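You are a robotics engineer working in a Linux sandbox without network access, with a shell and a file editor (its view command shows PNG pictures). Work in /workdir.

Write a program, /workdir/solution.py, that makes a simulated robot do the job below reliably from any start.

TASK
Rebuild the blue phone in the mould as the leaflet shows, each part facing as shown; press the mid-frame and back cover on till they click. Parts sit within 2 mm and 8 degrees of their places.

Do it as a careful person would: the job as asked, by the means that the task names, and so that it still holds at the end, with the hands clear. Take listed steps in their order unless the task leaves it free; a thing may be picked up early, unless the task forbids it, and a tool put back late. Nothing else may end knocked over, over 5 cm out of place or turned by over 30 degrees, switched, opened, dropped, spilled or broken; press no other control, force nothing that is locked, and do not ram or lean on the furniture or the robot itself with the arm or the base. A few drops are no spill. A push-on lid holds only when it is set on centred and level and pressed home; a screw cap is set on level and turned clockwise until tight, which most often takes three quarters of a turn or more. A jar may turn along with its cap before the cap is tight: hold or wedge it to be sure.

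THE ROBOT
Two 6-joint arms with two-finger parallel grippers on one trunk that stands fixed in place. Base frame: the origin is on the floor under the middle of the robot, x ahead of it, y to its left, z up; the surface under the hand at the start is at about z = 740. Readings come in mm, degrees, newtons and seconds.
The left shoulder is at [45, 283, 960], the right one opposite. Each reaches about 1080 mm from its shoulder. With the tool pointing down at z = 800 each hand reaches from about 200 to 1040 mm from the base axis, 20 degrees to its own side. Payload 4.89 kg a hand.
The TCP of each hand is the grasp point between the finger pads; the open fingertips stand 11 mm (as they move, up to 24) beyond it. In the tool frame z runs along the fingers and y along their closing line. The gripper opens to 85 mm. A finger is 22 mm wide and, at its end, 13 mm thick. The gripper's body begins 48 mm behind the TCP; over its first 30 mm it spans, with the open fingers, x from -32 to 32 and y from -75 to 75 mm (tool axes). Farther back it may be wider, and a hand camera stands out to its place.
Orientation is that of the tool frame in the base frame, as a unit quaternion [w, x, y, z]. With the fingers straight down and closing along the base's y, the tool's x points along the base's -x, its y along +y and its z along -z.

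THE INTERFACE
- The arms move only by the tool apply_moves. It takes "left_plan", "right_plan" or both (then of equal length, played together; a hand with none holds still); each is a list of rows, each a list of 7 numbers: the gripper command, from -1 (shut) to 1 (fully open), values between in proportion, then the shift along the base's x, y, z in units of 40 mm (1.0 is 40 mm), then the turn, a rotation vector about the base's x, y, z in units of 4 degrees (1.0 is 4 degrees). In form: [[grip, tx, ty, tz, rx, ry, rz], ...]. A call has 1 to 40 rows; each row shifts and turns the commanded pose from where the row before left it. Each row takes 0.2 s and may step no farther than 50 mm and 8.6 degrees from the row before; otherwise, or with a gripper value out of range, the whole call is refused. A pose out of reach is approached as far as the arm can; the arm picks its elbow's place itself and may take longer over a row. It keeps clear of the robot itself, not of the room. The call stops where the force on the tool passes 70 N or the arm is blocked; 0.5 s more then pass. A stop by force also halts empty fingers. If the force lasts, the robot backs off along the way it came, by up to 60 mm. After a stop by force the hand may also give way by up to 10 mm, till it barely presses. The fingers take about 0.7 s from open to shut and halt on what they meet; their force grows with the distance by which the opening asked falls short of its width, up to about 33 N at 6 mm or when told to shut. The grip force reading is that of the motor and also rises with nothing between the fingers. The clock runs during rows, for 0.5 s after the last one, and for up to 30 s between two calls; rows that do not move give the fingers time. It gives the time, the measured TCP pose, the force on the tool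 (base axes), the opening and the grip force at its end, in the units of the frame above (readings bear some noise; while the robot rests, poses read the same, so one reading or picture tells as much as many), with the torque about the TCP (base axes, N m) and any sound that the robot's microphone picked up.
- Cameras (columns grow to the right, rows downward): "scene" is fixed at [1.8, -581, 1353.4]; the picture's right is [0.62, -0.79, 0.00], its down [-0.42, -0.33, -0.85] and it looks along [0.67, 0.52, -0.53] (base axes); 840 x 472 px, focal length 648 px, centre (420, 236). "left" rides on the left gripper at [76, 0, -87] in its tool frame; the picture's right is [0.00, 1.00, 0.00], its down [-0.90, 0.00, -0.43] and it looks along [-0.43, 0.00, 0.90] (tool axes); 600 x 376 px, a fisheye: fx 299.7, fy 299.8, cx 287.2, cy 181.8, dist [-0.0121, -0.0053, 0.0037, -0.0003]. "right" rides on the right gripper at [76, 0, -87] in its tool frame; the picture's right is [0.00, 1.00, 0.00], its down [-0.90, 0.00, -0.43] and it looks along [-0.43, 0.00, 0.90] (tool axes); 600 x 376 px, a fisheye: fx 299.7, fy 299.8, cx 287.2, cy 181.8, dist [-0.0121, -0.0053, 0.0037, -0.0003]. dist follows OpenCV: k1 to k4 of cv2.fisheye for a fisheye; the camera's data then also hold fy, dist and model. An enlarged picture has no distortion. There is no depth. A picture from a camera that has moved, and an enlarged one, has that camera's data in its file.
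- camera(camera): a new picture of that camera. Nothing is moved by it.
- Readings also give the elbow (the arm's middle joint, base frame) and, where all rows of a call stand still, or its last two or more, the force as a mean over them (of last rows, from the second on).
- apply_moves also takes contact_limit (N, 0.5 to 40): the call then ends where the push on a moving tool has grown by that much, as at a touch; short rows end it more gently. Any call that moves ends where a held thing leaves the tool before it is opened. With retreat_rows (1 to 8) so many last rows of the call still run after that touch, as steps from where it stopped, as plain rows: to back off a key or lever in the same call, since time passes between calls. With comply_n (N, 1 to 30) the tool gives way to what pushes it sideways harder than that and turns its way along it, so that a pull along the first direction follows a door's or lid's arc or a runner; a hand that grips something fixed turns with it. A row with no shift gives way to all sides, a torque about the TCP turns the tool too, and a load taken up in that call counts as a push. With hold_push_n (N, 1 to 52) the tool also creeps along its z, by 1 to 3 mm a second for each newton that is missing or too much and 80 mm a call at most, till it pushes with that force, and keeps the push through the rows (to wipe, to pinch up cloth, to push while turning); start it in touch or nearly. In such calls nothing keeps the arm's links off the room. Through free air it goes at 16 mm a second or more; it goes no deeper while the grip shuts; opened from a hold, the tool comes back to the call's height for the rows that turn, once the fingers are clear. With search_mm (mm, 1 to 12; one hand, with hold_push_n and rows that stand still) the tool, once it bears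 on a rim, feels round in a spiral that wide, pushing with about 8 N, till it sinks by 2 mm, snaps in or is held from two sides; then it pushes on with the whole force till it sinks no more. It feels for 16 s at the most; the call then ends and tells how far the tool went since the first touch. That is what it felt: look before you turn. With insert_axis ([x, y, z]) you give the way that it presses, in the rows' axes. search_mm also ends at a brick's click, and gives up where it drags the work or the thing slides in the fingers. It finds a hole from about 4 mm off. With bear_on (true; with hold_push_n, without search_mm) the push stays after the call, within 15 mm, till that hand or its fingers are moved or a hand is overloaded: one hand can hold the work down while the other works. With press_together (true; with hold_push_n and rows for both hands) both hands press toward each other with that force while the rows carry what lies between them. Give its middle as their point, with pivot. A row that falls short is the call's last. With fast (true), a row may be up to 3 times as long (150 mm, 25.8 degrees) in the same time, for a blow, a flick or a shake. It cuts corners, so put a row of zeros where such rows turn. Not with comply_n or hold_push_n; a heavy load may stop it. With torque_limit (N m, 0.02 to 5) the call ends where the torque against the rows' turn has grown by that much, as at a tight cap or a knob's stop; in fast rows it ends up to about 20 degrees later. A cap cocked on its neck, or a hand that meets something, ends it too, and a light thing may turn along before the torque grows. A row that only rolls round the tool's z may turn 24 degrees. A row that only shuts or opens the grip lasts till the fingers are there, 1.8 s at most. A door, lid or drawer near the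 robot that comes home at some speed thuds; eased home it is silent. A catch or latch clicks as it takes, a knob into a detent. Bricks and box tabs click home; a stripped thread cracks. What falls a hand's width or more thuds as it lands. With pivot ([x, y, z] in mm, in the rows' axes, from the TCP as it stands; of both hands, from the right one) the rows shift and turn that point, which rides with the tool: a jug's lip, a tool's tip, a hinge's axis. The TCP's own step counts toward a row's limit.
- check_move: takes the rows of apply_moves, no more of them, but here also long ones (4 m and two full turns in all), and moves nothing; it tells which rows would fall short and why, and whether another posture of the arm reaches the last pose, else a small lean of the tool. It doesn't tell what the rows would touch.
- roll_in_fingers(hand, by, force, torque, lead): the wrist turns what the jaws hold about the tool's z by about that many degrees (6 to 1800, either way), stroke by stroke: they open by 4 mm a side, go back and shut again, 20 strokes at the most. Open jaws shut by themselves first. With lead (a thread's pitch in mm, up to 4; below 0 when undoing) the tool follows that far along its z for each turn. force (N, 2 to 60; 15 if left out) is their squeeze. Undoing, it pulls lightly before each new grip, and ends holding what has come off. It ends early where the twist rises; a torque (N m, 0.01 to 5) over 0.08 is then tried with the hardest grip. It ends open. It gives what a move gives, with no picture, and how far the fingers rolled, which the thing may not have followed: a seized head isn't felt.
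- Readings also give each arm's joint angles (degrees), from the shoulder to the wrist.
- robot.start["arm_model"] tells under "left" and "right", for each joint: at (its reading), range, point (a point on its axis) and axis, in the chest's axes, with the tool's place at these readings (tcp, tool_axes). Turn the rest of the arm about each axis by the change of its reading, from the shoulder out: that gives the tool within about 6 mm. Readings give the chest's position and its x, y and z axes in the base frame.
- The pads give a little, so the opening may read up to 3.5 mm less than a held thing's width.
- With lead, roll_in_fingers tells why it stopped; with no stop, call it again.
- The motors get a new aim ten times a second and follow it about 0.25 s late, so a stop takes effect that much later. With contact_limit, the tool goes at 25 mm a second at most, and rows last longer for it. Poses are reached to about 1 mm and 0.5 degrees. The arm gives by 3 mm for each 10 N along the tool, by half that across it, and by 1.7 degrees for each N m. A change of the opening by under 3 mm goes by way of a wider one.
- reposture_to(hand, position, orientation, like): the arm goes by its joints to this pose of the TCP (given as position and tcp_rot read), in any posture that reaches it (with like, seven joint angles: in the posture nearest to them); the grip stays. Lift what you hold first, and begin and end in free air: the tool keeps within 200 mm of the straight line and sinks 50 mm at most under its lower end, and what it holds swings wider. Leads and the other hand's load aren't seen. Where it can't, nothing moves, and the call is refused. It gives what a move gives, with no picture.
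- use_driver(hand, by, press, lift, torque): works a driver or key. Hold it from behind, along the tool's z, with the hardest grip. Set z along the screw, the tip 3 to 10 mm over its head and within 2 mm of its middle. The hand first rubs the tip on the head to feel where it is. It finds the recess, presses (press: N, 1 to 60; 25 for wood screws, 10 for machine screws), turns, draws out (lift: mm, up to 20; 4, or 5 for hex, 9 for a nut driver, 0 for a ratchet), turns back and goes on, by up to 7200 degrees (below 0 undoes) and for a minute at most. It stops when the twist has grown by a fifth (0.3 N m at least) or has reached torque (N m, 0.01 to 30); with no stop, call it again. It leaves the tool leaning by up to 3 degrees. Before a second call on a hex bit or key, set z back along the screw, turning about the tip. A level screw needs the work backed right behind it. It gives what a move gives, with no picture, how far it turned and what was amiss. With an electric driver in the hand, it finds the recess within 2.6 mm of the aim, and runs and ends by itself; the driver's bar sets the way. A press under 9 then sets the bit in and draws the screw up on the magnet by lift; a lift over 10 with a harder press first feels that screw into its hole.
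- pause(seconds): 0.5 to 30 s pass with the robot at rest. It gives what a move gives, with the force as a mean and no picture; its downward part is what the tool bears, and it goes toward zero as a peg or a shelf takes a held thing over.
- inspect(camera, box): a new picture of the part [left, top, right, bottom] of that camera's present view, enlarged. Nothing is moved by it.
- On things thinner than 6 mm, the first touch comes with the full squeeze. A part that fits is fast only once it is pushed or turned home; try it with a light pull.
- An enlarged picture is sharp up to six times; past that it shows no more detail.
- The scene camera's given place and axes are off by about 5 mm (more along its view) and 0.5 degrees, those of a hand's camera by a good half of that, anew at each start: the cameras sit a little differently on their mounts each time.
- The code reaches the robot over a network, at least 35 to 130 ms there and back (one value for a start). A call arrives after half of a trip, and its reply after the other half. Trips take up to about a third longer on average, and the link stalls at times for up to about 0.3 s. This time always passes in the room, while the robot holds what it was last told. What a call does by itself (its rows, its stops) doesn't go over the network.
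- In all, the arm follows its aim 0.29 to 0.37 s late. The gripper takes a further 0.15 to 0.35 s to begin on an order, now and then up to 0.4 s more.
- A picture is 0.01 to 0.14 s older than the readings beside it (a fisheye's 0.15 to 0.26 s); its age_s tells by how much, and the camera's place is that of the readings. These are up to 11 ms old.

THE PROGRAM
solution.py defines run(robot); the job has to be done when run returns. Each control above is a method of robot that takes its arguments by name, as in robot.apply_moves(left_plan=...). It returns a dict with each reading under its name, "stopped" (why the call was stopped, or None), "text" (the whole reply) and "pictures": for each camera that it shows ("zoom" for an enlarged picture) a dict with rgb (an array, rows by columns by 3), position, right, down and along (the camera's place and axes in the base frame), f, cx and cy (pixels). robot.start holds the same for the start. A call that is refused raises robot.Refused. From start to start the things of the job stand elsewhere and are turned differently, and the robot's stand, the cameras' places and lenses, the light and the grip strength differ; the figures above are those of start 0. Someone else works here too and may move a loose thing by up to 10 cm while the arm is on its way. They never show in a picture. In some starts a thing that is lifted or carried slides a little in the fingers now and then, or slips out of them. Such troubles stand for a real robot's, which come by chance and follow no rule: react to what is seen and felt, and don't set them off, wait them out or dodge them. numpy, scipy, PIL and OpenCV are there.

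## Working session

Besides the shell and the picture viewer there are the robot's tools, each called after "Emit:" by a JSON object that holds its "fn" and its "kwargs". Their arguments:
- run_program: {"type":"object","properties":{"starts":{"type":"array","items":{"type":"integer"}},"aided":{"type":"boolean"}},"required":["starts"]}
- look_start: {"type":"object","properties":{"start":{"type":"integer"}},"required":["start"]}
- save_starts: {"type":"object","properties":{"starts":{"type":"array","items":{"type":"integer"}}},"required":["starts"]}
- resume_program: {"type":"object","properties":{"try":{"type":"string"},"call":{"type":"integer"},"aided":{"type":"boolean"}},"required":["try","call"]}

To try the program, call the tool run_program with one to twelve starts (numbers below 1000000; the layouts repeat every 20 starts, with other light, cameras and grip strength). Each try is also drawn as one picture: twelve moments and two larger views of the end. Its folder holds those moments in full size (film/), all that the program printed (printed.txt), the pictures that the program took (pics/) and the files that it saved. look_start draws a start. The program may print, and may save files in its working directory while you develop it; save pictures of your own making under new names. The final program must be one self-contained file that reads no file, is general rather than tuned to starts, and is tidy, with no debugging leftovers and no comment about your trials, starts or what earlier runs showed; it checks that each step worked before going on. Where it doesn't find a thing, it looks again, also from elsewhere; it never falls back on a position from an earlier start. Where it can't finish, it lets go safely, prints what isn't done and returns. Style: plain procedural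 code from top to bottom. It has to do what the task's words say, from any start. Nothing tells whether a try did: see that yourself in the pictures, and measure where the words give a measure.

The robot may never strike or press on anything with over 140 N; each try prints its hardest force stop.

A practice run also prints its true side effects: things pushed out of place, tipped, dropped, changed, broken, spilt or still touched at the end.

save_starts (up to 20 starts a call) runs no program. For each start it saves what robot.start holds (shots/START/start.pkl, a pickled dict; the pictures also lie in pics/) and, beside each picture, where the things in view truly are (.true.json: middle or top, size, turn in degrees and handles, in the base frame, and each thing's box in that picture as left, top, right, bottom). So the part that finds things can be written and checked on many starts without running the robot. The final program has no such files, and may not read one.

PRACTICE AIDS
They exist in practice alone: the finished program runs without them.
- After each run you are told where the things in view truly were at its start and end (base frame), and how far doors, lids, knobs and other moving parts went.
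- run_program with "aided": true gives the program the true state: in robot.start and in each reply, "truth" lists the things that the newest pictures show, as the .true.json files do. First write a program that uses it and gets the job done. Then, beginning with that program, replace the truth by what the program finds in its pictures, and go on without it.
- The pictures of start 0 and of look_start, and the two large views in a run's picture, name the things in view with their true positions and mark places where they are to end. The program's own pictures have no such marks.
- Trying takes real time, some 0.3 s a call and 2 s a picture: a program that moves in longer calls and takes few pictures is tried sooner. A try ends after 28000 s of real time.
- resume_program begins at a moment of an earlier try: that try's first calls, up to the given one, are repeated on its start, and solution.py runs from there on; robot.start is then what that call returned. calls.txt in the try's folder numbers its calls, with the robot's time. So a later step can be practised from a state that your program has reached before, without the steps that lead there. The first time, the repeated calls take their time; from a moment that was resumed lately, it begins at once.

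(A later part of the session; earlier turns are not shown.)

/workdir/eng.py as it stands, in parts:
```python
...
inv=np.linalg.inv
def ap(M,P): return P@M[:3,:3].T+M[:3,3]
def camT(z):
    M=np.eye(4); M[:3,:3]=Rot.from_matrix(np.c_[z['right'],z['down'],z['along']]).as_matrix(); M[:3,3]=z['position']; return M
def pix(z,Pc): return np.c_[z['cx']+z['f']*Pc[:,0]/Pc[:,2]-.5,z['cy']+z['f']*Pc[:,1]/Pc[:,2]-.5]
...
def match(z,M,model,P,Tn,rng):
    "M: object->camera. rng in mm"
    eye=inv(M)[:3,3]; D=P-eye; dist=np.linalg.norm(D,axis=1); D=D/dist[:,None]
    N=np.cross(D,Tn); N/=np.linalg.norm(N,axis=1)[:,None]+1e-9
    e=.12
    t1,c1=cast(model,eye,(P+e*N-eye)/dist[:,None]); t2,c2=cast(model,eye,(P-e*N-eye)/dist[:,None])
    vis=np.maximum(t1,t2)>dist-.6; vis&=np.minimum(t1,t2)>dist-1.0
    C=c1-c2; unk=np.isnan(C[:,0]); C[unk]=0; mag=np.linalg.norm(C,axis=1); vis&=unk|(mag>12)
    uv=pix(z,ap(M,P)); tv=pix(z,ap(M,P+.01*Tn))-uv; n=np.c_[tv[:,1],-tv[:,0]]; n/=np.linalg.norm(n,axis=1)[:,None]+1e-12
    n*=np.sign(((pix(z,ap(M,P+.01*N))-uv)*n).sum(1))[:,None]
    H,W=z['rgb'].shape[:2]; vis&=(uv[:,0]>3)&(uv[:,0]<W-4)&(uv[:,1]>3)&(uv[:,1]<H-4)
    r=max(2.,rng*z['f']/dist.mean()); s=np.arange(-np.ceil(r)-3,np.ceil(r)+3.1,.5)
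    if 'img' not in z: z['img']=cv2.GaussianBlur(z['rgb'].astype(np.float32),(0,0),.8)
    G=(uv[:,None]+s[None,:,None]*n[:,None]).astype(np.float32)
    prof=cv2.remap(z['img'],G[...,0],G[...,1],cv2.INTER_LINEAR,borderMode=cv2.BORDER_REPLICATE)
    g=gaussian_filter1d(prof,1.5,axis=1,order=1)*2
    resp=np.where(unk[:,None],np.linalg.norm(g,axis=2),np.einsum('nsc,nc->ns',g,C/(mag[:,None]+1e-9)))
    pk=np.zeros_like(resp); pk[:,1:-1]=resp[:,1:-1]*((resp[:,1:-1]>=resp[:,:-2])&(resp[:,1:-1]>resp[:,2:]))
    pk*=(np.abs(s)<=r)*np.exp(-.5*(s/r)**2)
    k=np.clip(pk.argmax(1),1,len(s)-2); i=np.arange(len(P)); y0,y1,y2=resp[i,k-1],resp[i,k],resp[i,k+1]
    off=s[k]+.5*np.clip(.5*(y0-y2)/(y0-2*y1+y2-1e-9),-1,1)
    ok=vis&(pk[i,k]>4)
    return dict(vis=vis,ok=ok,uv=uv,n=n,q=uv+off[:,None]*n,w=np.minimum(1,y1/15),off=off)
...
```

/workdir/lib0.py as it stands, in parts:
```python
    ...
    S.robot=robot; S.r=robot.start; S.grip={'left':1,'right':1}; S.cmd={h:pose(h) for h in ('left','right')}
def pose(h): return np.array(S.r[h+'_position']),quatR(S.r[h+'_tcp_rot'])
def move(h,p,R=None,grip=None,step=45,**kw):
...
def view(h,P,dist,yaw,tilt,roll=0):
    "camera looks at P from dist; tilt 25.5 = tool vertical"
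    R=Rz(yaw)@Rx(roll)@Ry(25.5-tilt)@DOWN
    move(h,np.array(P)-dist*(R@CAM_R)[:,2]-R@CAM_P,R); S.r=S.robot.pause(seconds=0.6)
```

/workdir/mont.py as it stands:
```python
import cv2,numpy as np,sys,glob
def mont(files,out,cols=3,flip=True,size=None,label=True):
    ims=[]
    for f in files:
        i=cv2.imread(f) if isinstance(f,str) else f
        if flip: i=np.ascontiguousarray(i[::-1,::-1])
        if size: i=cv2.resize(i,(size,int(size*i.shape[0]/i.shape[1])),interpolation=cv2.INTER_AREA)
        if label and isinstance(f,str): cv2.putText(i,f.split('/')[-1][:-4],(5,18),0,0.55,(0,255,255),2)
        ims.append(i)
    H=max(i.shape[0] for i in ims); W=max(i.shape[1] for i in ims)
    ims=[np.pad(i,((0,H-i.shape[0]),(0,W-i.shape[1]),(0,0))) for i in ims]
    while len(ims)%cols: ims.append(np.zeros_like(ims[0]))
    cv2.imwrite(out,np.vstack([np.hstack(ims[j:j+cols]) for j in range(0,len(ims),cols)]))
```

```bash
cd /workdir; cat > data.py <<'EOF'
import pickle,glob,cv2,numpy as np
def load(k):
    f=sorted(glob.glob(f'runs/0[01]*_start{k}/log.pkl')); f=[x for x in f if x[5:8] in DATA_RUNS][-1]
    L,TR,m=pickle.load(open(f,'rb'))
    for z in L: z['rgb']=cv2.imdecode(z['rgb'],1)
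    return L,TR,m
DATA_RUNS=('009','010','011')
NAMES=dict(frame='pocketed screen frame',board='blue logic board',jack='headphone jack module',ear='silver earpiece module',cam='square rear camera',spk='black and white loudspeaker',port='green port board',motor='round vibration motor',batt='yellow-banded battery',mid='small mid-frame',cover='blue back cover')
EOF
cat > mos.py <<'EOF'
from eng import *
from data import *
def mosaic(L,s=1.5,ext=(-460,520,295,805)):
    L=[z for z in L if z['tag']=='tile']
    xs=np.arange(ext[3],ext[2],-1/s); ys=np.arange(ext[1],ext[0],-1/s); Y,X=np.meshgrid(ys,xs); P=np.c_[X.ravel(),Y.ravel(),np.full(X.size,745)]
    out=np.zeros((*X.shape,3),np.uint8); best=np.full(X.shape,300.)
    for z in L:
        uv=pix(z,ap(inv(camT(z)),P)).reshape(*X.shape,2).astype(np.float32); e=np.abs(uv-299.5).max(2); m=e<best; best[m]=e[m]
        out[m]=cv2.remap(z['rgb'],uv[...,0],uv[...,1],cv2.INTER_LINEAR)[m]
    return out[...,::-1].copy()
EOF
python -c "
from mos import *
from mont import mont
ims=[]
for k in (1,2,3,8,13,19):
    L,TR,m=load(k); ims.append(mosaic(L,1.1,(m[1]-390,m[1]+390,m[0]-210,m[0]+230)))
mont(ims,'v/a.png',2,flip=False)
"
```

```text
(no output)
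```

View /workdir/v/a.png

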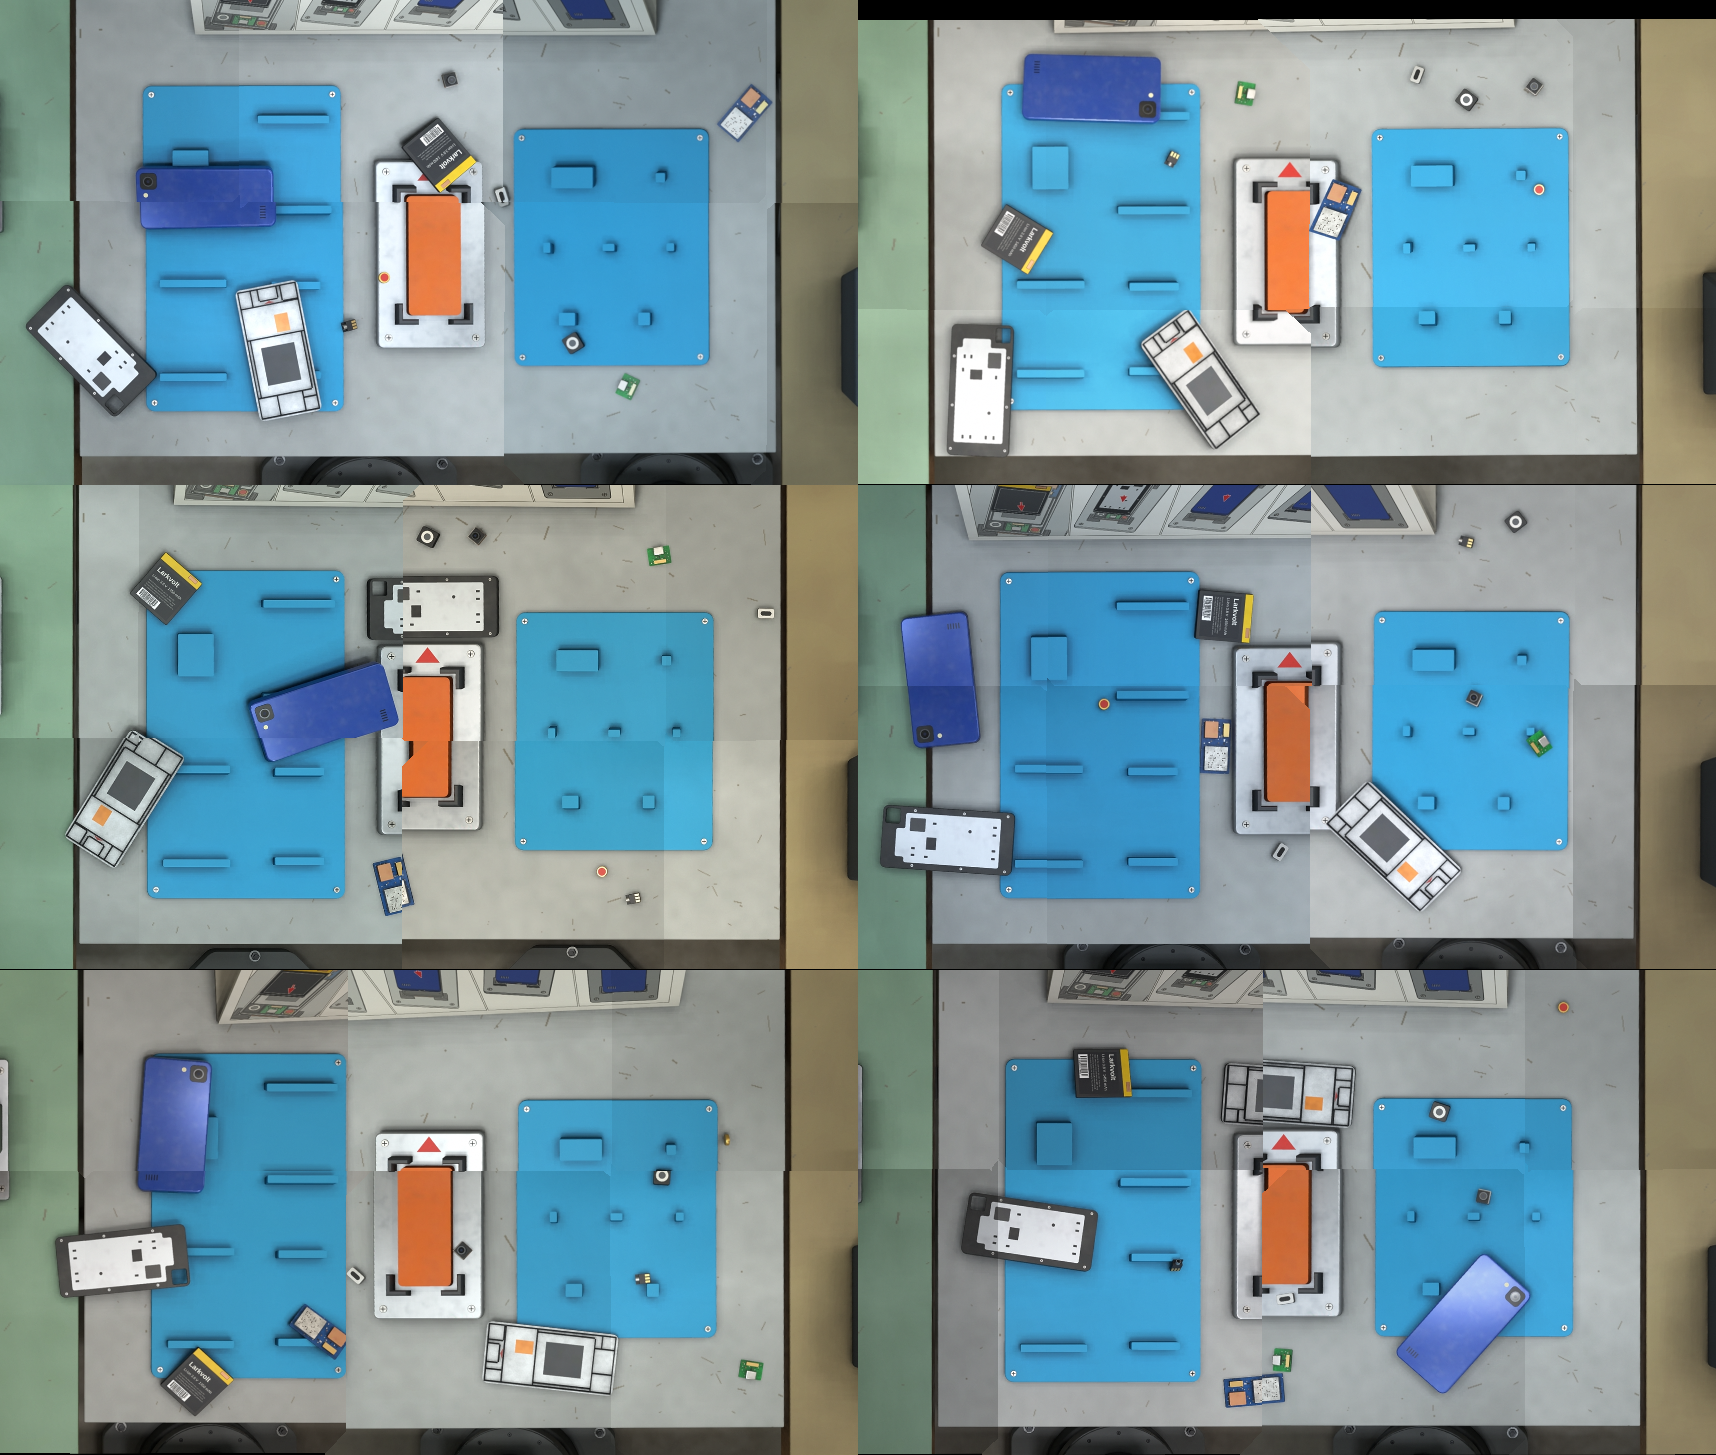

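```bash
mkdir -p /workdir/src; cd /workdir/src; cat > a_geometry.py <<'EOF'
"""Rebuilds the blue phone in its mould.

Every thing is modelled as a few coloured prisms. The hand cameras find it by matching drawings of that model and
measure it by fitting the model's edges. Lengths are in mm, angles in degrees, poses are 4 x 4 matrices.
"""
from functools import lru_cache
from types import SimpleNamespace

import cv2
import numpy as np
from numpy.linalg import inv, norm
from scipy.ndimage import gaussian_filter1d
from scipy.optimize import least_squares
from scipy.spatial.transform import Rotation


# ---------------------------------------------------------------- geometry

def pose(shift=(0, 0, 0), turn=(0, 0, 0)):
    matrix = np.eye(4)
    matrix[:3, :3] = Rotation.from_rotvec(turn, degrees=True).as_matrix()
    matrix[:3, 3] = shift
    return matrix


def pose_of(six):
    return pose(six[:3], six[3:])


def six_of(matrix):
    return np.r_[matrix[:3, 3], Rotation.from_matrix(matrix[:3, :3]).as_rotvec(degrees=True)]


def carry(matrix, points):
    return np.asarray(points, float) @ matrix[:3, :3].T + matrix[:3, 3]


def tilt_of(matrix):
    return np.degrees(np.arccos(np.clip(matrix[2, 2], -1, 1)))


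def yaw_of(matrix):
    """Turn about z, read from the y axis so that it serves for parts and for a hand that points down."""
    return np.degrees(np.arctan2(-matrix[0, 1], matrix[1, 1]))


def wrap(angle, period=360):
    return (angle + period / 2) % period - period / 2


def swing(start, end):
    """The shortest turn that takes one direction to another."""
    axis = np.cross(start, end)
    angle = np.degrees(np.arctan2(norm(axis), np.dot(start, end)))
    return pose(turn=angle * (axis / norm(axis) if norm(axis) > 1e-9 else np.array([1., 0, 0])))


def rectangle(x, y, width, length, radius=0):
    angles = np.radians([0, 45, 90] if radius else [45])
    corners = []
    for k, (sx, sy) in enumerate([(1, 1), (-1, 1), (-1, -1), (1, -1)]):
        centre = np.array([x + sx * (width / 2 - radius), y + sy * (length / 2 - radius)])
        corners.append(centre + radius * np.c_[np.cos(angles + k * np.pi / 2), np.sin(angles + k * np.pi / 2)])
    return np.vstack(corners)


def circle(x, y, diameter):
    angles = np.arange(16) * np.pi / 8
    return np.c_[x + diameter / 2 * np.cos(angles), y + diameter / 2 * np.sin(angles)]


def prism(outline, bottom, top, colour=(0, 0, 0), side=None):
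    side = 0.6 * np.array(colour) if side is None else side
    return SimpleNamespace(outline=np.array(outline, float), bottom=bottom, top=top, colour=colour, side=side)


def patch(outline, height, colour):
    return prism(outline, height, height + 0.03, colour, colour)


def solid(prisms, spacing=1.0):
    """Faces for casting rays, and sample points along the edges, of a body made of convex prisms."""
    faces, colours, first, points, tangents, corners = [], [], [], [], [], []
    for piece in prisms:
        sides = np.roll(piece.outline, -1, 0) - piece.outline
        lengths = norm(sides, axis=1)
        outward = np.c_[sides[:, 1], -sides[:, 0]] / lengths[:, None]
        first.append(len(faces))
        faces += [(0, 0, 1, piece.top), (0, 0, -1, -piece.bottom)]
        faces += [(*normal, 0, normal @ corner) for normal, corner in zip(outward, piece.outline)]
        colours += [piece.colour] + [piece.side] * (len(sides) + 1)
        for height in [piece.top] + [piece.bottom] * (piece.top - piece.bottom > 0.1):
            for corner, side, length in zip(piece.outline, sides, lengths):
                count = int(length / spacing + 0.7)
                corners.append((*corner, height))
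                points += [(*(corner + side * (i + 0.5) / count), height) for i in range(count)]
                tangents += [(*(side / length), 0)] * count
    faces, corners = np.array(faces, np.float32), np.array(corners)
    middle = (corners.min(0) + corners.max(0)) / 2
    return SimpleNamespace(prisms=prisms, faces=faces, colours=np.array(colours, np.float32), first=np.array(first),
                           owner=np.searchsorted(first, np.arange(len(faces)), 'right') - 1,
                           points=np.array(points), tangents=np.array(tangents), corners=corners, middle=middle,
                           size=np.ptp(corners, axis=0), radius=norm(corners - middle, axis=1).max())


def cast(body, eye, rays):
    """How far each ray goes until it meets the body (inf for a miss), and the colour that it meets."""
    slope = rays.astype(np.float32) @ body.faces[:, :3].T
    slope[slope == 0] = 1e-9
    reach = (body.faces[:, 3] - body.faces[:, :3] @ eye.astype(np.float32)) / slope
    entry = np.where(slope < 0, reach, -np.inf)
    enters = np.maximum.reduceat(entry, body.first, axis=1)
    leaves = np.minimum.reduceat(np.where(slope > 0, reach, np.inf), body.first, axis=1)
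    enters[(enters > leaves) | (enters < 0)] = np.inf
    face = np.where(body.owner == enters.argmin(1)[:, None], entry, -np.inf).argmax(1)
    return enters.min(1), body.colours[face]


EOF
cat > b_models.py <<'EOF'
# ---------------------------------------------------------------- the things
# Each part has its origin in the middle of its underside, x to the right and y toward the mould's arrow.

BLACK, GREY, STEEL, WHITE = (52, 52, 54), (85, 86, 90), (190, 191, 194), (215, 215, 215)
GOLD, COPPER, ORANGE, RED = (215, 185, 105), (195, 140, 100), (215, 100, 45), (195, 55, 50)
FLOOR, RIM = 2.5, 4.07
WALLS = [(-25.8, -25.8, -56.8, 56.8), (25.8, 25.8, -56.8, 56.8), (-25.8, 25.8, -56.8, -56.8), (-25.8, 25.8, 56.8, 56.8),
         (-25.8, 25.8, 41.8, 41.8), (-25.8, 25.8, 13.4, 13.4), (-25.8, 23, -38.6, -38.6), (-23, -23, -38.6, 13.4),
         (23, 23, -38.6, 13.4), (-14.8, -14.8, 41.8, 56.8), (-8.5, -8.5, 45.8, 56.8), (8.5, 8.5, 45.8, 56.8),
         (-8.5, 8.5, 45.8, 45.8), (11.8, 11.8, 42.8, 56.8), (11.8, 25.8, 42.8, 42.8), (-8.8, -8.8, -56.8, -38.6),
         (13.8, 13.8, -56.8, -38.6), (13.8, 25.8, -44.8, -44.8)]
CORNERS = [(1, 1), (-1, 1), (-1, -1), (1, -1)]

BODIES = {
    'mould': solid(
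        [prism(rectangle(0, 0, 94, 170, 5), -9, 0, STEEL), prism(rectangle(0, 0, 46, 112, 3.7), 0, 6.9, ORANGE),
         patch([(10.95, 68), (0, 81.9), (-10.95, 68)], 0, RED)]
        + [prism(rectangle(30.85 * sx, 54.95 * sy, 4.9, 18.7), 0, 8.2, BLACK) for sx, sy in CORNERS]
        + [prism(rectangle(24 * sx, 61.85 * sy, 18.6, 4.9), 0, 8.2, BLACK) for sx, sy in CORNERS], 3),
    'screen frame': solid(
        [prism(rectangle(0, 0, 56, 118, 4.7), 0, FLOOR, STEEL, BLACK), patch(rectangle(0, -12, 30, 34), FLOOR, GREY),
         patch(rectangle(8, 24, 12, 16), FLOOR, (230, 150, 75))]
        + [prism(rectangle((x0 + x1) / 2, (y0 + y1) / 2, x1 - x0 + 1.1, y1 - y0 + 1.1), FLOOR, RIM, BLACK, BLACK)
           for x0, x1, y0, y1 in WALLS], 3),
    'logic board': solid(
        [prism(rectangle(0, 0, 49.6, 26.4, 1), 0, 0.9, (30, 70, 135)),
         prism(rectangle(-11.57, 0.14, 21.5, 20.6), 0.9, 3.9, STEEL),
         prism(rectangle(14.48, 5.17, 14.9, 11.9), 0.9, 3.5, COPPER),
         prism(rectangle(14.49, -8.39, 12.1, 5.1), 0.9, 3.3, GOLD, BLACK)], 1.5),
    'camera': solid(
        [prism(rectangle(0, 0, 11.8, 11.8, 0.8), 0, 3.6, GREY, GREY), prism(circle(0, 0, 7.2), 3.6, 5.2, GREY, BLACK),
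         patch(circle(0, 0, 5.6), 5.2, (30, 30, 32)), patch(circle(0, 0, 2.2), 5.23, (45, 52, 95))], 0.6),
    'earpiece': solid(
        [prism(rectangle(0, 0, 14.67, 8.63, 1.3), 0, 4, STEEL), patch(rectangle(0, 0, 10, 4, 1.8), 4, BLACK)], 0.6),
    'jack': solid(
        [prism(rectangle(0, -1.55, 8.9, 9.85, 0.5), 0, 4.2, BLACK), prism(rectangle(0, 4.9, 9, 3.1), 0, 1, BLACK),
         prism(rectangle(0, 4.9, 3.4, 3.1), 1, 3.8, (140, 140, 140))]
        + [patch(rectangle(x, -4.08, 1.84, 4.02), 4.2, GOLD) for x in (-2.8, 0, 2.8)], 0.6),
    'motor': solid([prism(circle(0, 0, 9.67), 0, 3.5, (215, 175, 75)), patch(circle(0, 0, 7.25), 3.5, RED)], 0.6),
    'port board': solid(
        [prism(rectangle(0, 0, 20.6, 16.2, 0.8), 0, 0.9, (45, 135, 60)),
         prism(rectangle(0, -4.42, 8.57, 7.02), 0.9, 3.73, STEEL),
         prism(rectangle(0, 5.39, 11.03, 3.03), 0.9, 2.54, GOLD, BLACK)], 0.7),
    'speaker': solid(
        [prism(rectangle(0, 0, 14.64, 15.86, 1.3), 0, 4.4, BLACK), patch(circle(0, 0, 11.2), 4.4, WHITE),
         patch(circle(0, 0, 6.4), 4.43, (88, 92, 102))], 0.7),
    'battery': solid(
        [prism(rectangle(0, 0, 43.65, 49.45, 1), 0, 4.2, (62, 62, 64)),
         patch(rectangle(0, 21.2, 43.1, 7.04), 4.2, (215, 175, 35)),
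         patch(rectangle(13.08, 22.18, 9, 3.47), 4.23, COPPER),
         patch(rectangle(-6.29, -16.57, 21.84, 8.41), 4.2, (170, 170, 170))], 1.5),
    'mid-frame': solid(
        [prism(rectangle(0, 0, 56, 118, 4.1), 0, 5.85, (62, 62, 62)),
         patch(rectangle(-0.19, -4.49, 44.2, 85.3, 1.5), 5.85, STEEL),
         patch(rectangle(-4.69, 41.58, 25.2, 9.1, 1.5), 5.85, STEEL),
         patch(rectangle(11.81, 27.03, 11.85, 13.87, 1), 5.88, GREY),
         patch(rectangle(-4.17, 14, 10.78, 8.79), 5.88, BLACK)], 3),
    'back cover': solid(
        [prism(rectangle(0, 0, 58.4, 119.6, 5), 0, 8.4, (55, 68, 160)),
         patch(rectangle(18.13, 49.03, 15, 15, 3), 8.4, BLACK), patch(circle(5.44, 51.73, 4.1), 8.4, (225, 222, 195)),
         patch(circle(18.3, 49.2, 9.2), 8.43, GREY), patch(circle(18.3, 49.2, 7), 8.46, (35, 35, 38))], 2),
}


EOF
cat > c_vision.py <<'EOF'
# ---------------------------------------------------------------- vision
# A view is a picture without distortion: rgb, f, centre and the pose of the camera.

TILE = 32
SPINS = np.arange(0, 360, 10)
AZIMUTHS = {0: 1, 15: 6, 30: 12, 45: 16, 60: 20, 75: 22, 90: 24, 110: 16, 130: 14, 150: 8, 180: 1}
ASPECTS = [pose(turn=(180, 0, 0)) @ pose(turn=(lean * np.cos(a), lean * np.sin(a), 0))
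           for lean, count in AZIMUTHS.items() for a in np.arange(count) * 2 * np.pi / count]
TURNS = np.array([[(pose(turn=(0, 0, spin)) @ aspect)[:3, :3] for spin in SPINS] for aspect in ASPECTS])


def pixels(view, points):
    """Pixels of points that are given in the camera's axes."""
    return view.centre + view.f * points[..., :2] / points[..., 2:]


def sample(image, spots):
    spots = spots.astype(np.float32)
    return cv2.remap(image, spots[..., 0], spots[..., 1], cv2.INTER_LINEAR, borderMode=cv2.BORDER_REPLICATE)


def in_picture(view, spots, border=2):
    return ((spots > border) & (spots < np.array(view.rgb.shape[1::-1]) - 1 - border)).all(-1)


def grid_rays(count, pitch):
    steps = (np.arange(count) - (count - 1) / 2) * pitch
    return np.dstack([*np.meshgrid(steps, steps), np.ones((count, count))])


def tones(rgb):
    """Brightness and two hues, each of which hardly depends on the exposure but for an offset."""
    red, green, blue = np.moveaxis(rgb, -1, 0)
    total = red + green + blue + 40
    return np.stack([np.log(total), 2.2 * (red - blue) / total, 2.2 * (2 * green - red - blue) / total], -1)


def edge_field(tone):
    """Edge directions as doubled angles, so that it doesn't matter which side is the brighter."""
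    down, across = np.gradient(tone, axis=(-3, -2))
    xx, yy, xy = (across ** 2).sum(-1), (down ** 2).sum(-1), (across * down).sum(-1)
    return np.stack([xx - yy, 2 * xy], -1) / (xx + yy + 0.012)[..., None]


def pixel_size(body):
    return 2 * body.radius / (TILE - 4)


@lru_cache(maxsize=None)
def drawing(name, aspect):
    """The body seen from one aspect, at twice the size of a tile; the fourth channel is its cover."""
    body, distance = BODIES[name], 280.0
    eye = inv(pose((0, 0, distance)) @ ASPECTS[aspect] @ pose(-body.middle))
    rays = grid_rays(2 * TILE, pixel_size(body) / 2 / distance).reshape(-1, 3)
    depth, colour = cast(body, eye[:3, 3], rays @ eye[:3, :3].T)
    return (np.c_[colour, np.ones(len(rays))] * np.isfinite(depth)[:, None]).reshape(2 * TILE, -1, 4).astype(np.float32)


def templates(name, chosen):
    tiles = []
    for aspect, spin in chosen:
        turn = cv2.getRotationMatrix2D((TILE - 0.5, TILE - 0.5), -float(SPINS[spin]), 1)
        turned = cv2.warpAffine(drawing(name, aspect), turn, (2 * TILE, 2 * TILE))
        tiles.append(cv2.GaussianBlur(cv2.resize(turned, (TILE, TILE), interpolation=cv2.INTER_AREA), (3, 3), 0.6))
    tiles = np.array(tiles)
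    cover = tiles[..., 3:]
    tone = tones(tiles[..., :3] + (1 - cover) * np.float32([150, 110, 150]))
    edges = edge_field(tone).reshape(len(tiles), -1)
    mask = (cover > 0.8).reshape(len(tiles), -1).astype(np.float32)
    mask /= np.maximum(mask.sum(1, keepdims=True), 1)
    tone = tone.reshape(len(tiles), -1, 3)
    mean = np.einsum('kp,kpc->kc', mask, tone)
    tone = tone - mean[:, None]
    return SimpleNamespace(mask=mask, mean=mean, tone=(tone * mask[..., None]).reshape(len(tiles), -1),
                           spread=np.einsum('kp,kpc->k', mask, tone ** 2),
                           edges=edges / (edges ** 2).sum(1, keepdims=True))


def likeness(tone, edges, places, drawn):
    """How well each template matches the picture with its corner at each place."""
    windows = np.lib.stride_tricks.sliding_window_view
    scores = []
    for start in range(0, len(places), 1500):
        rows, columns = places[start:start + 1500].T
        seen = windows(tone, (TILE, TILE, 3))[rows, columns].reshape(len(rows), -1, 3)
        mean = np.stack([np.ascontiguousarray(seen[..., c]) @ drawn.mask.T for c in range(3)], -1)
        spread = (seen ** 2).sum(-1) @ drawn.mask.T - (mean ** 2).sum(-1)
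        pattern = 2 * (seen.reshape(len(rows), -1) @ drawn.tone.T) / (spread + drawn.spread + 0.02)
        outline = windows(edges, (TILE, TILE, 2))[rows, columns].reshape(len(rows), -1) @ drawn.edges.T
        off = ((mean - drawn.mean) ** 2 * np.float32([0.5, 2, 2])).sum(-1)
        scores.append(0.5 * pattern + 0.6 * outline - 0.6 * off / (1 + off))
    return np.vstack(scores)


def search(view, name, point, radius, lean, count):
    """The likeliest poses, with their scores, of a thing within radius of point and tilted by up to lean."""
    body = BODIES[name]
    toward = carry(inv(view.camera), point)
    distance, gaze = norm(toward), swing([0, 0, 1], toward)
    pitch = pixel_size(body) / distance
    span = 2 * int(radius / pixel_size(body)) + TILE + 2
    rays = grid_rays(span, pitch)
    spots = pixels(view, carry(gaze, rays))
    tone = tones(sample(cv2.GaussianBlur(view.rgb, (0, 0), 0.65 * pitch * view.f), spots))
    edges = edge_field(tone)
    gaze = view.camera @ gaze
    chosen = np.argwhere(TURNS[..., 2] @ gaze[2, :3] >= np.cos(np.radians(lean)))
    inner = (slice(TILE // 2, 1 - TILE // 2),) * 2
    busy = cv2.blur(norm(edges, axis=-1), (TILE * 3 // 4,) * 2)[inner] > 0.12
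    places = np.argwhere(busy & in_picture(view, spots)[inner])
    if not len(places):
        return []
    if len(places) > 1500:
        places = places[places.sum(1) % 2 == 0]
        upright = chosen[np.argsort(-TURNS[tuple(chosen.T)][:, :, 2] @ gaze[2, :3])]
        rough = likeness(tone, edges, places, templates(name, np.r_[upright[:40], upright[40::len(upright) // 20]]))
        places = places[np.argsort(-rough.max(1))[:500]]
    scores = likeness(tone, edges, places, templates(name, chosen))
    found = []
    for _ in range(count):
        place, k = np.unravel_index(scores.argmax(), scores.shape)
        ray = gaze[:3, :3] @ rays[tuple(places[place] + TILE // 2)]
        ray -= gaze[:3, :2].sum(1) * pitch / 2
        guess = pose(gaze[:3, 3] + ray * (point[2] - gaze[2, 3]) / ray[2])
        guess[:3, :3] = gaze[:3, :3] @ TURNS[tuple(chosen[k])]
        found.append((scores[place, k], guess @ pose(-body.middle)))
        alike = (TURNS[tuple(chosen.T)] * TURNS[tuple(chosen[k])]).sum((1, 2)) > 1 + 2 * np.cos(np.radians(25))
        scores[np.ix_(norm(places - places[place], axis=1) < TILE / 4, alike | (radius > 60))] = -9
    return found


def hidden(points, blockers):
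    """Which points, in the camera's axes, lie behind one of the blockers, which are bodies with their poses there."""
    behind = np.zeros(len(points), bool)
    for body, place in blockers:
        eye = inv(place)
        behind |= cast(body, eye[:3, 3], points @ eye[:3, :3].T)[0] < 0.999
    return behind


def visible_edges(body, seen, blockers):
    """The edge points that show from the camera, with the step in colour across each (zero on the outline)."""
    eye = inv(seen)[:3, 3]
    rays = body.points - eye
    distance = norm(rays, axis=1)
    rays /= distance[:, None]
    across = np.cross(rays, body.tangents)
    across /= norm(across, axis=1)[:, None] + 1e-9
    (depth_a, colour_a), (depth_b, colour_b) = (cast(body, eye, rays + side * across / distance[:, None])
                                                for side in (0.12, -0.12))
    outline = np.isinf(depth_a) != np.isinf(depth_b)
    step = np.where(outline[:, None], 0, colour_a - colour_b)
    shows = (np.minimum(depth_a, depth_b) > distance - 1) & (outline | (norm(step, axis=1) > 12))
    shows &= ~hidden(carry(seen, body.points), blockers)
    return body.points[shows], across[shows], step[shows] / (norm(step[shows], axis=1)[:, None] + 1e-9)


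def match_edges(view, seen, edges, reach):
    """Looks within reach of each model edge for one in the picture; gives their offsets, weights and derivatives."""
    points, across, step = edges
    local = carry(seen, points)
    spots = pixels(view, local)
    normals = pixels(view, carry(seen, points + 0.01 * across)) - spots
    normals /= norm(normals, axis=1)[:, None] + 1e-12
    scale = view.f / local[:, 2]
    limit = max(2.0, reach * scale.mean())
    pitch = max(0.5, limit / 14)
    steps = np.arange(-20, 21) * pitch
    profile = sample(view.smooth, spots[:, None] + steps[:, None] * normals[:, None])
    slope = 3 * gaussian_filter1d(profile, 1.5, axis=1, order=1)
    strength = np.where(step.any(1)[:, None], np.einsum('nsc,nc->ns', slope, step), 0.7 * norm(slope, axis=2))
    middle = strength[:, 1:-1]
    peaks = np.sqrt(np.maximum(middle, 0)) * (middle >= strength[:, :-2]) * (middle > strength[:, 2:])
    peaks *= (abs(steps[1:-1]) <= limit) * np.exp(-0.5 * (steps[1:-1] / limit) ** 2)
    rows, best = np.arange(len(points)), peaks.argmax(1)
    before, top, after = (strength[rows, best + k] for k in range(3))
    offsets = (steps[best + 1] + pitch * np.clip(0.5 * (before - after) / (before - 2 * top + after - 1e-9), -1, 1))
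    weights = np.clip((peaks[rows, best] ** 2 - 2) / 12, 0, 1)
    push = np.c_[normals, -(normals * local[:, :2]).sum(1) / local[:, 2]] @ seen[:3, :3]
    inside = in_picture(view, spots, 4)
    return (offsets / scale)[inside], weights[inside], np.c_[push, np.radians(np.cross(points, push))][inside]


def fit(view, name, guess, doubt, reach, blockers=()):
    """Fits a thing's edges to a view, from a guessed pose with the covariance doubt (in the thing's axes).

    Gives the pose, its covariance, and as support the share of the visible edges that the picture bears out.
    """
    body = BODIES[name]
    blockers = [(other, inv(view.camera) @ place) for other, place in [*blockers, *view.fingers]]
    prior = seen = inv(view.camera) @ guess
    fine = max(0.25, 2 * seen[2, 3] / view.f)
    information, support = inv(doubt), 0.0
    for round_, width in enumerate(np.r_[np.geomspace(max(reach, fine), fine, 7), fine, fine]):
        if round_ % 3 == 0:
            edges = visible_edges(body, seen, blockers)
        if len(edges[0]) < 12:
            break
        offsets, weights, slopes = match_edges(view, seen, edges, width)
        if len(offsets) < 12:
            break
        support = (weights * np.exp(-0.5 * (offsets / (0.6 * fine)) ** 2)).mean()
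        change = np.zeros(6)
        for _ in range(3):
            trust = weights / (1 + ((offsets - slopes @ change) / (0.3 * width)) ** 2)
            trust *= 40 / max(40, len(offsets)) / (0.2 * width) ** 2
            information = slopes.T @ (trust[:, None] * slopes) + inv(doubt)
            change = np.linalg.solve(information, slopes.T @ (trust * offsets) + inv(doubt) @ six_of(inv(seen) @ prior))
        seen = seen @ pose_of(change)
    return SimpleNamespace(pose=view.camera @ seen, doubt=inv(information), support=support,
                           colour=colour_match(view, body, seen, blockers))


def colour_match(view, body, seen, blockers):
    """How well the body's colours match the picture where it should show, from about 0 to 1."""
    toward = carry(seen, body.middle)
    rays = carry(swing([0, 0, 1], toward), grid_rays(48, body.radius / 23 / norm(toward)).reshape(-1, 3))
    eye = inv(seen)
    depth, colour = cast(body, eye[:3, 3], rays @ eye[:3, :3].T)
    shows = np.isfinite(depth) & in_picture(view, pixels(view, rays))
    shows[shows] = ~hidden(rays[shows] * depth[shows, None], blockers)
    if shows.sum() < 20:
        return 0.0
    expected, found = tones(colour[shows]), tones(sample(view.smooth, pixels(view, rays[shows])[None])[0])
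    off = ((expected.mean(0) - found.mean(0)) ** 2 @ [0.5, 2, 2])
    expected, found = expected - expected.mean(0), found - found.mean(0)
    pattern = (2 * (expected * found).sum(1).mean() + 0.03) / ((expected ** 2 + found ** 2).sum(1).mean() + 0.03)
    return pattern - off / (1 + off)


def spread(shift, turn):
    return np.diag(np.r_[np.broadcast_to(shift, 3), np.broadcast_to(turn, 3)] ** 2.0)


def merit(result):
    return result.support + result.colour


def recognise(view, name, point, radius, lean, blockers=()):
    """The best fit of a thing near a point, or None where nothing of the kind shows."""
    body = BODIES[name]
    fits = []
    for _, guess in search(view, name, point, radius, lean, 6):
        rough = fit(view, name, guess, spread(6, 12), 1.3 * pixel_size(body), blockers)
        fits.append(fit(view, name, rough.pose, spread(3, 8), 0.7, blockers))
    return max(fits, key=merit, default=None)


EOF
cd ..; cat > dev.py <<'EOF'
import glob,sys,time,pickle
for f in sorted(glob.glob('/workdir/src/[a-c]_*.py')): exec(compile(open(f).read(),f,'exec'))
from data import load,NAMES
from mont import mont
np.set_printoptions(suppress=True,precision=2,linewidth=200)
KEY=dict(frame='screen frame',board='logic board',jack='jack',ear='earpiece',cam='camera',spk='speaker',port='port board',motor='motor',batt='battery',mid='mid-frame',cover='back cover',mould='mould')
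def mkview(z,HE=np.eye(4)):
    C=np.eye(4); C[:3,:3]=Rotation.from_matrix(np.c_[z['right'],z['down'],z['along']]).as_matrix(); C[:3,3]=z['position']
    rgb=z['rgb'].astype(np.float32)
    return SimpleNamespace(rgb=rgb,smooth=cv2.GaussianBlur(rgb,(0,0),.8),f=z['f'],centre=np.array([z['cx'],z['cy']])-.5,camera=C@HE,fingers=[])
def overlay(view,items,crop=None,size=300,blockers=()):
    im=view.rgb[...,::-1].astype(np.uint8).copy(); k=2; im=cv2.resize(im,None,fx=k,fy=k,interpolation=cv2.INTER_CUBIC); c=None
    for name,P in items:
        seen=inv(view.camera)@P; b=BODIES[name]
        e=visible_edges(b,seen,[(o,inv(view.camera)@p) for o,p in [*blockers,*view.fingers]])
        uv=(pixels(view,carry(seen,e[0]))+.5)*k-.5
        for u in uv: cv2.circle(im,tuple(np.int32(np.clip(u,-1e4,1e4)*16)),24,(0,255,0) if c is None else (255,0,255),-1,cv2.LINE_AA,4)
        if c is None: m=carry(seen,b.middle); c=pixels(view,m)*k; r=int(view.f*k*(crop or b.radius*1.3+3)/m[2])
    if c is not None and crop!=0:
        im=cv2.getRectSubPix(im,(2*r,2*r),(float(c[0]),float(c[1])))
    return cv2.resize(im,(size,size*im.shape[0]//im.shape[1]),interpolation=cv2.INTER_AREA)
def label(im,s):
    for i,l in enumerate(s.split('\n')): cv2.putText(im,l,(3,14+15*i),0,.45,(0,0,0),3); cv2.putText(im,l,(3,14+15*i),0,.45,(0,255,255),1)
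    return im
EOF
cat > t1.py <<'EOF'
from dev import *
ims=[]
for st in map(int,sys.argv[1:]):
    L,TR,m=load(st)
    for k in NAMES:
        V=[z for z in L if z['tag']==k]; t=TR[NAMES[k]]
        v=mkview(V[0]); t0=time.time(); r=recognise(v,KEY[k],np.array(t['centre']),18,45); dt=time.time()-t0
        if r is None: print(st,k,'none'); continue
        c=carry(r.pose,BODIES[KEY[k]].middle)
        s=f"{st} {k} s{r.support:.2f} c{r.colour:.2f}\nt{tilt_of(r.pose):.0f}/{t['tilt']} y{wrap(np.degrees(np.arctan2(r.pose[1,0],r.pose[0,0]))-t['yaw']):.0f}"
        print(s.replace('\n',' '),c-t['centre'],f'{dt:.1f}s')
        ims.append(label(overlay(v,[(KEY[k],r.pose)],size=180),s))
mont(ims,'v/a.png',11,flip=False)
EOF
python t1.py 1 2
```

```text
1 frame s0.97 c0.89 t0/0 y0 [-0.09 -1.75  1.98] 1.1s
1 board s0.95 c0.88 t1/0 y1 [ 2.66  0.67 -4.24] 0.6s
1 jack s0.79 c0.83 t17/16 y0 [ 1.21 -1.09  2.03] 0.6s
1 ear s0.90 c0.96 t7/0 y1 [ 1.97  0.9  -3.41] 0.5s
1 cam s0.86 c0.60 t2/0 y90 [ 1.3   1.98 -1.73] 0.6s
1 spk s0.88 c0.90 t1/0 y-180 [ 0.73  2.15 -3.25] 0.6s
1 port s0.83 c0.61 t0/0 y1 [ 1.78  1.73 -2.8 ] 0.7s
1 motor s0.87 c0.89 t4/0 y-91 [ 0.24 -0.6   3.06] 0.5s
1 batt s0.79 c0.87 t14/14 y1 [ 2.95  3.04 -2.67] 0.5s
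1 mid s0.96 c0.96 t2/2 y-0 [ 0.59 -0.77  2.72] 0.6s
1 cover s0.81 c0.29 t9/7 y0 [ 2.03 -1.52  1.7 ] 0.6s
2 frame s0.94 c0.87 t9/9 y0 [-1.86  1.81  1.56] 0.8s
2 board s0.75 c0.81 t26/25 y0 [-1.36 -0.04 -2.2 ] 0.5s
2 jack s0.84 c0.86 t2/0 y1 [-0.19  0.38  4.48] 0.6s
2 ear s0.91 c0.97 t6/0 y0 [-0.82 -0.61 -1.28] 0.5s
2 cam s0.94 c0.65 t1/0 y-89 [-1.15 -1.27 -3.  ] 0.5s
2 spk s0.90 c0.94 t1/0 y1 [-0.18 -0.19 -0.84] 0.5s
2 port s0.92 c0.82 t0/0 y1 [-1.19  0.81  3.74] 0.5s
2 motor s0.92 c0.88 t7/0 y-157 [-1.57 -0.09 -1.21] 0.4s
2 batt s0.96 c0.87 t1/0 y1 [-0.41  0.37  3.17] 0.4s
2 mid s0.95 c0.92 t2/3 y1 [-0.61  1.54  3.15] 0.4s
2 cover s0.80 c0.67 t8/7 y-0 [-1.38  1.2   5.34] 0.4s
```

```bash
cd /workdir; python t1.py 3 8 13 19 | awk '{print $1,$2,$3,$4,$5,$6}' | paste - - - - 
```

```text
3 frame s0.97 c0.88 t6/6 y0	3 board s0.94 c0.86 t2/0 y-0	3 jack s0.83 c0.88 t2/0 y-0	3 ear s0.84 c0.92 t2/0 y1
3 cam s0.76 c0.64 t12/0 y177	3 spk s0.93 c0.94 t1/0 y-0	3 port s0.83 c0.79 t0/0 y-0	3 motor s0.79 c0.93 t6/0 y-110
3 batt s0.93 c0.87 t2/0 y0	3 mid s0.95 c0.95 t1/0 y0	3 cover s0.78 c0.38 t10/8 y0	8 frame s0.96 c0.88 t5/5 y0
8 board s0.80 c0.83 t2/0 y-0	8 jack s0.82 c0.87 t1/0 y-0	8 ear s0.94 c0.92 t2/0 y180	8 cam s0.89 c0.64 t1/0 y180
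8 spk s0.91 c0.96 t1/0 y-180	8 port s0.92 c0.83 t25/26 y0	8 motor s0.88 c0.82 t2/0 y26	8 batt s0.95 c0.86 t4/4 y-0
8 mid s0.93 c0.94 t2/2 y0	8 cover s0.91 c0.65 t0/0 y0	13 frame s0.97 c0.87 t4/4 y-0	13 board s0.70 c0.83 t14/15 y0
13 jack s0.80 c0.79 t1/0 y0	13 ear s0.91 c0.89 t3/0 y-180	13 cam s0.75 c0.78 t8/0 y-1	13 spk s0.91 c0.93 t1/0 y0
13 port s0.92 c0.62 t1/0 y0	13 motor s0.17 c-0.27 t56/90 y165	13 batt s0.91 c0.89 t10/12 y-0	13 mid s0.84 c0.94 t5/5 y-0
13 cover s0.82 c0.72 t9/10 y0	19 frame s0.95 c0.88 t0/0 y-0	19 board s0.95 c0.83 t1/0 y-0	19 jack s0.68 c0.57 t58/58 y0
19 ear s0.95 c0.96 t2/0 y-0	19 cam s0.91 c0.65 t1/0 y-90	19 spk s0.74 c0.91 t20/0 y-1	19 port s0.88 c0.76 t0/0 y-0
19 motor s0.87 c0.91 t7/0 y44	19 batt s0.94 c0.84 t17/17 y-0	19 mid s0.92 c0.94 t5/4 y-0	19 cover s0.84 c0.25 t3/2 y0
```

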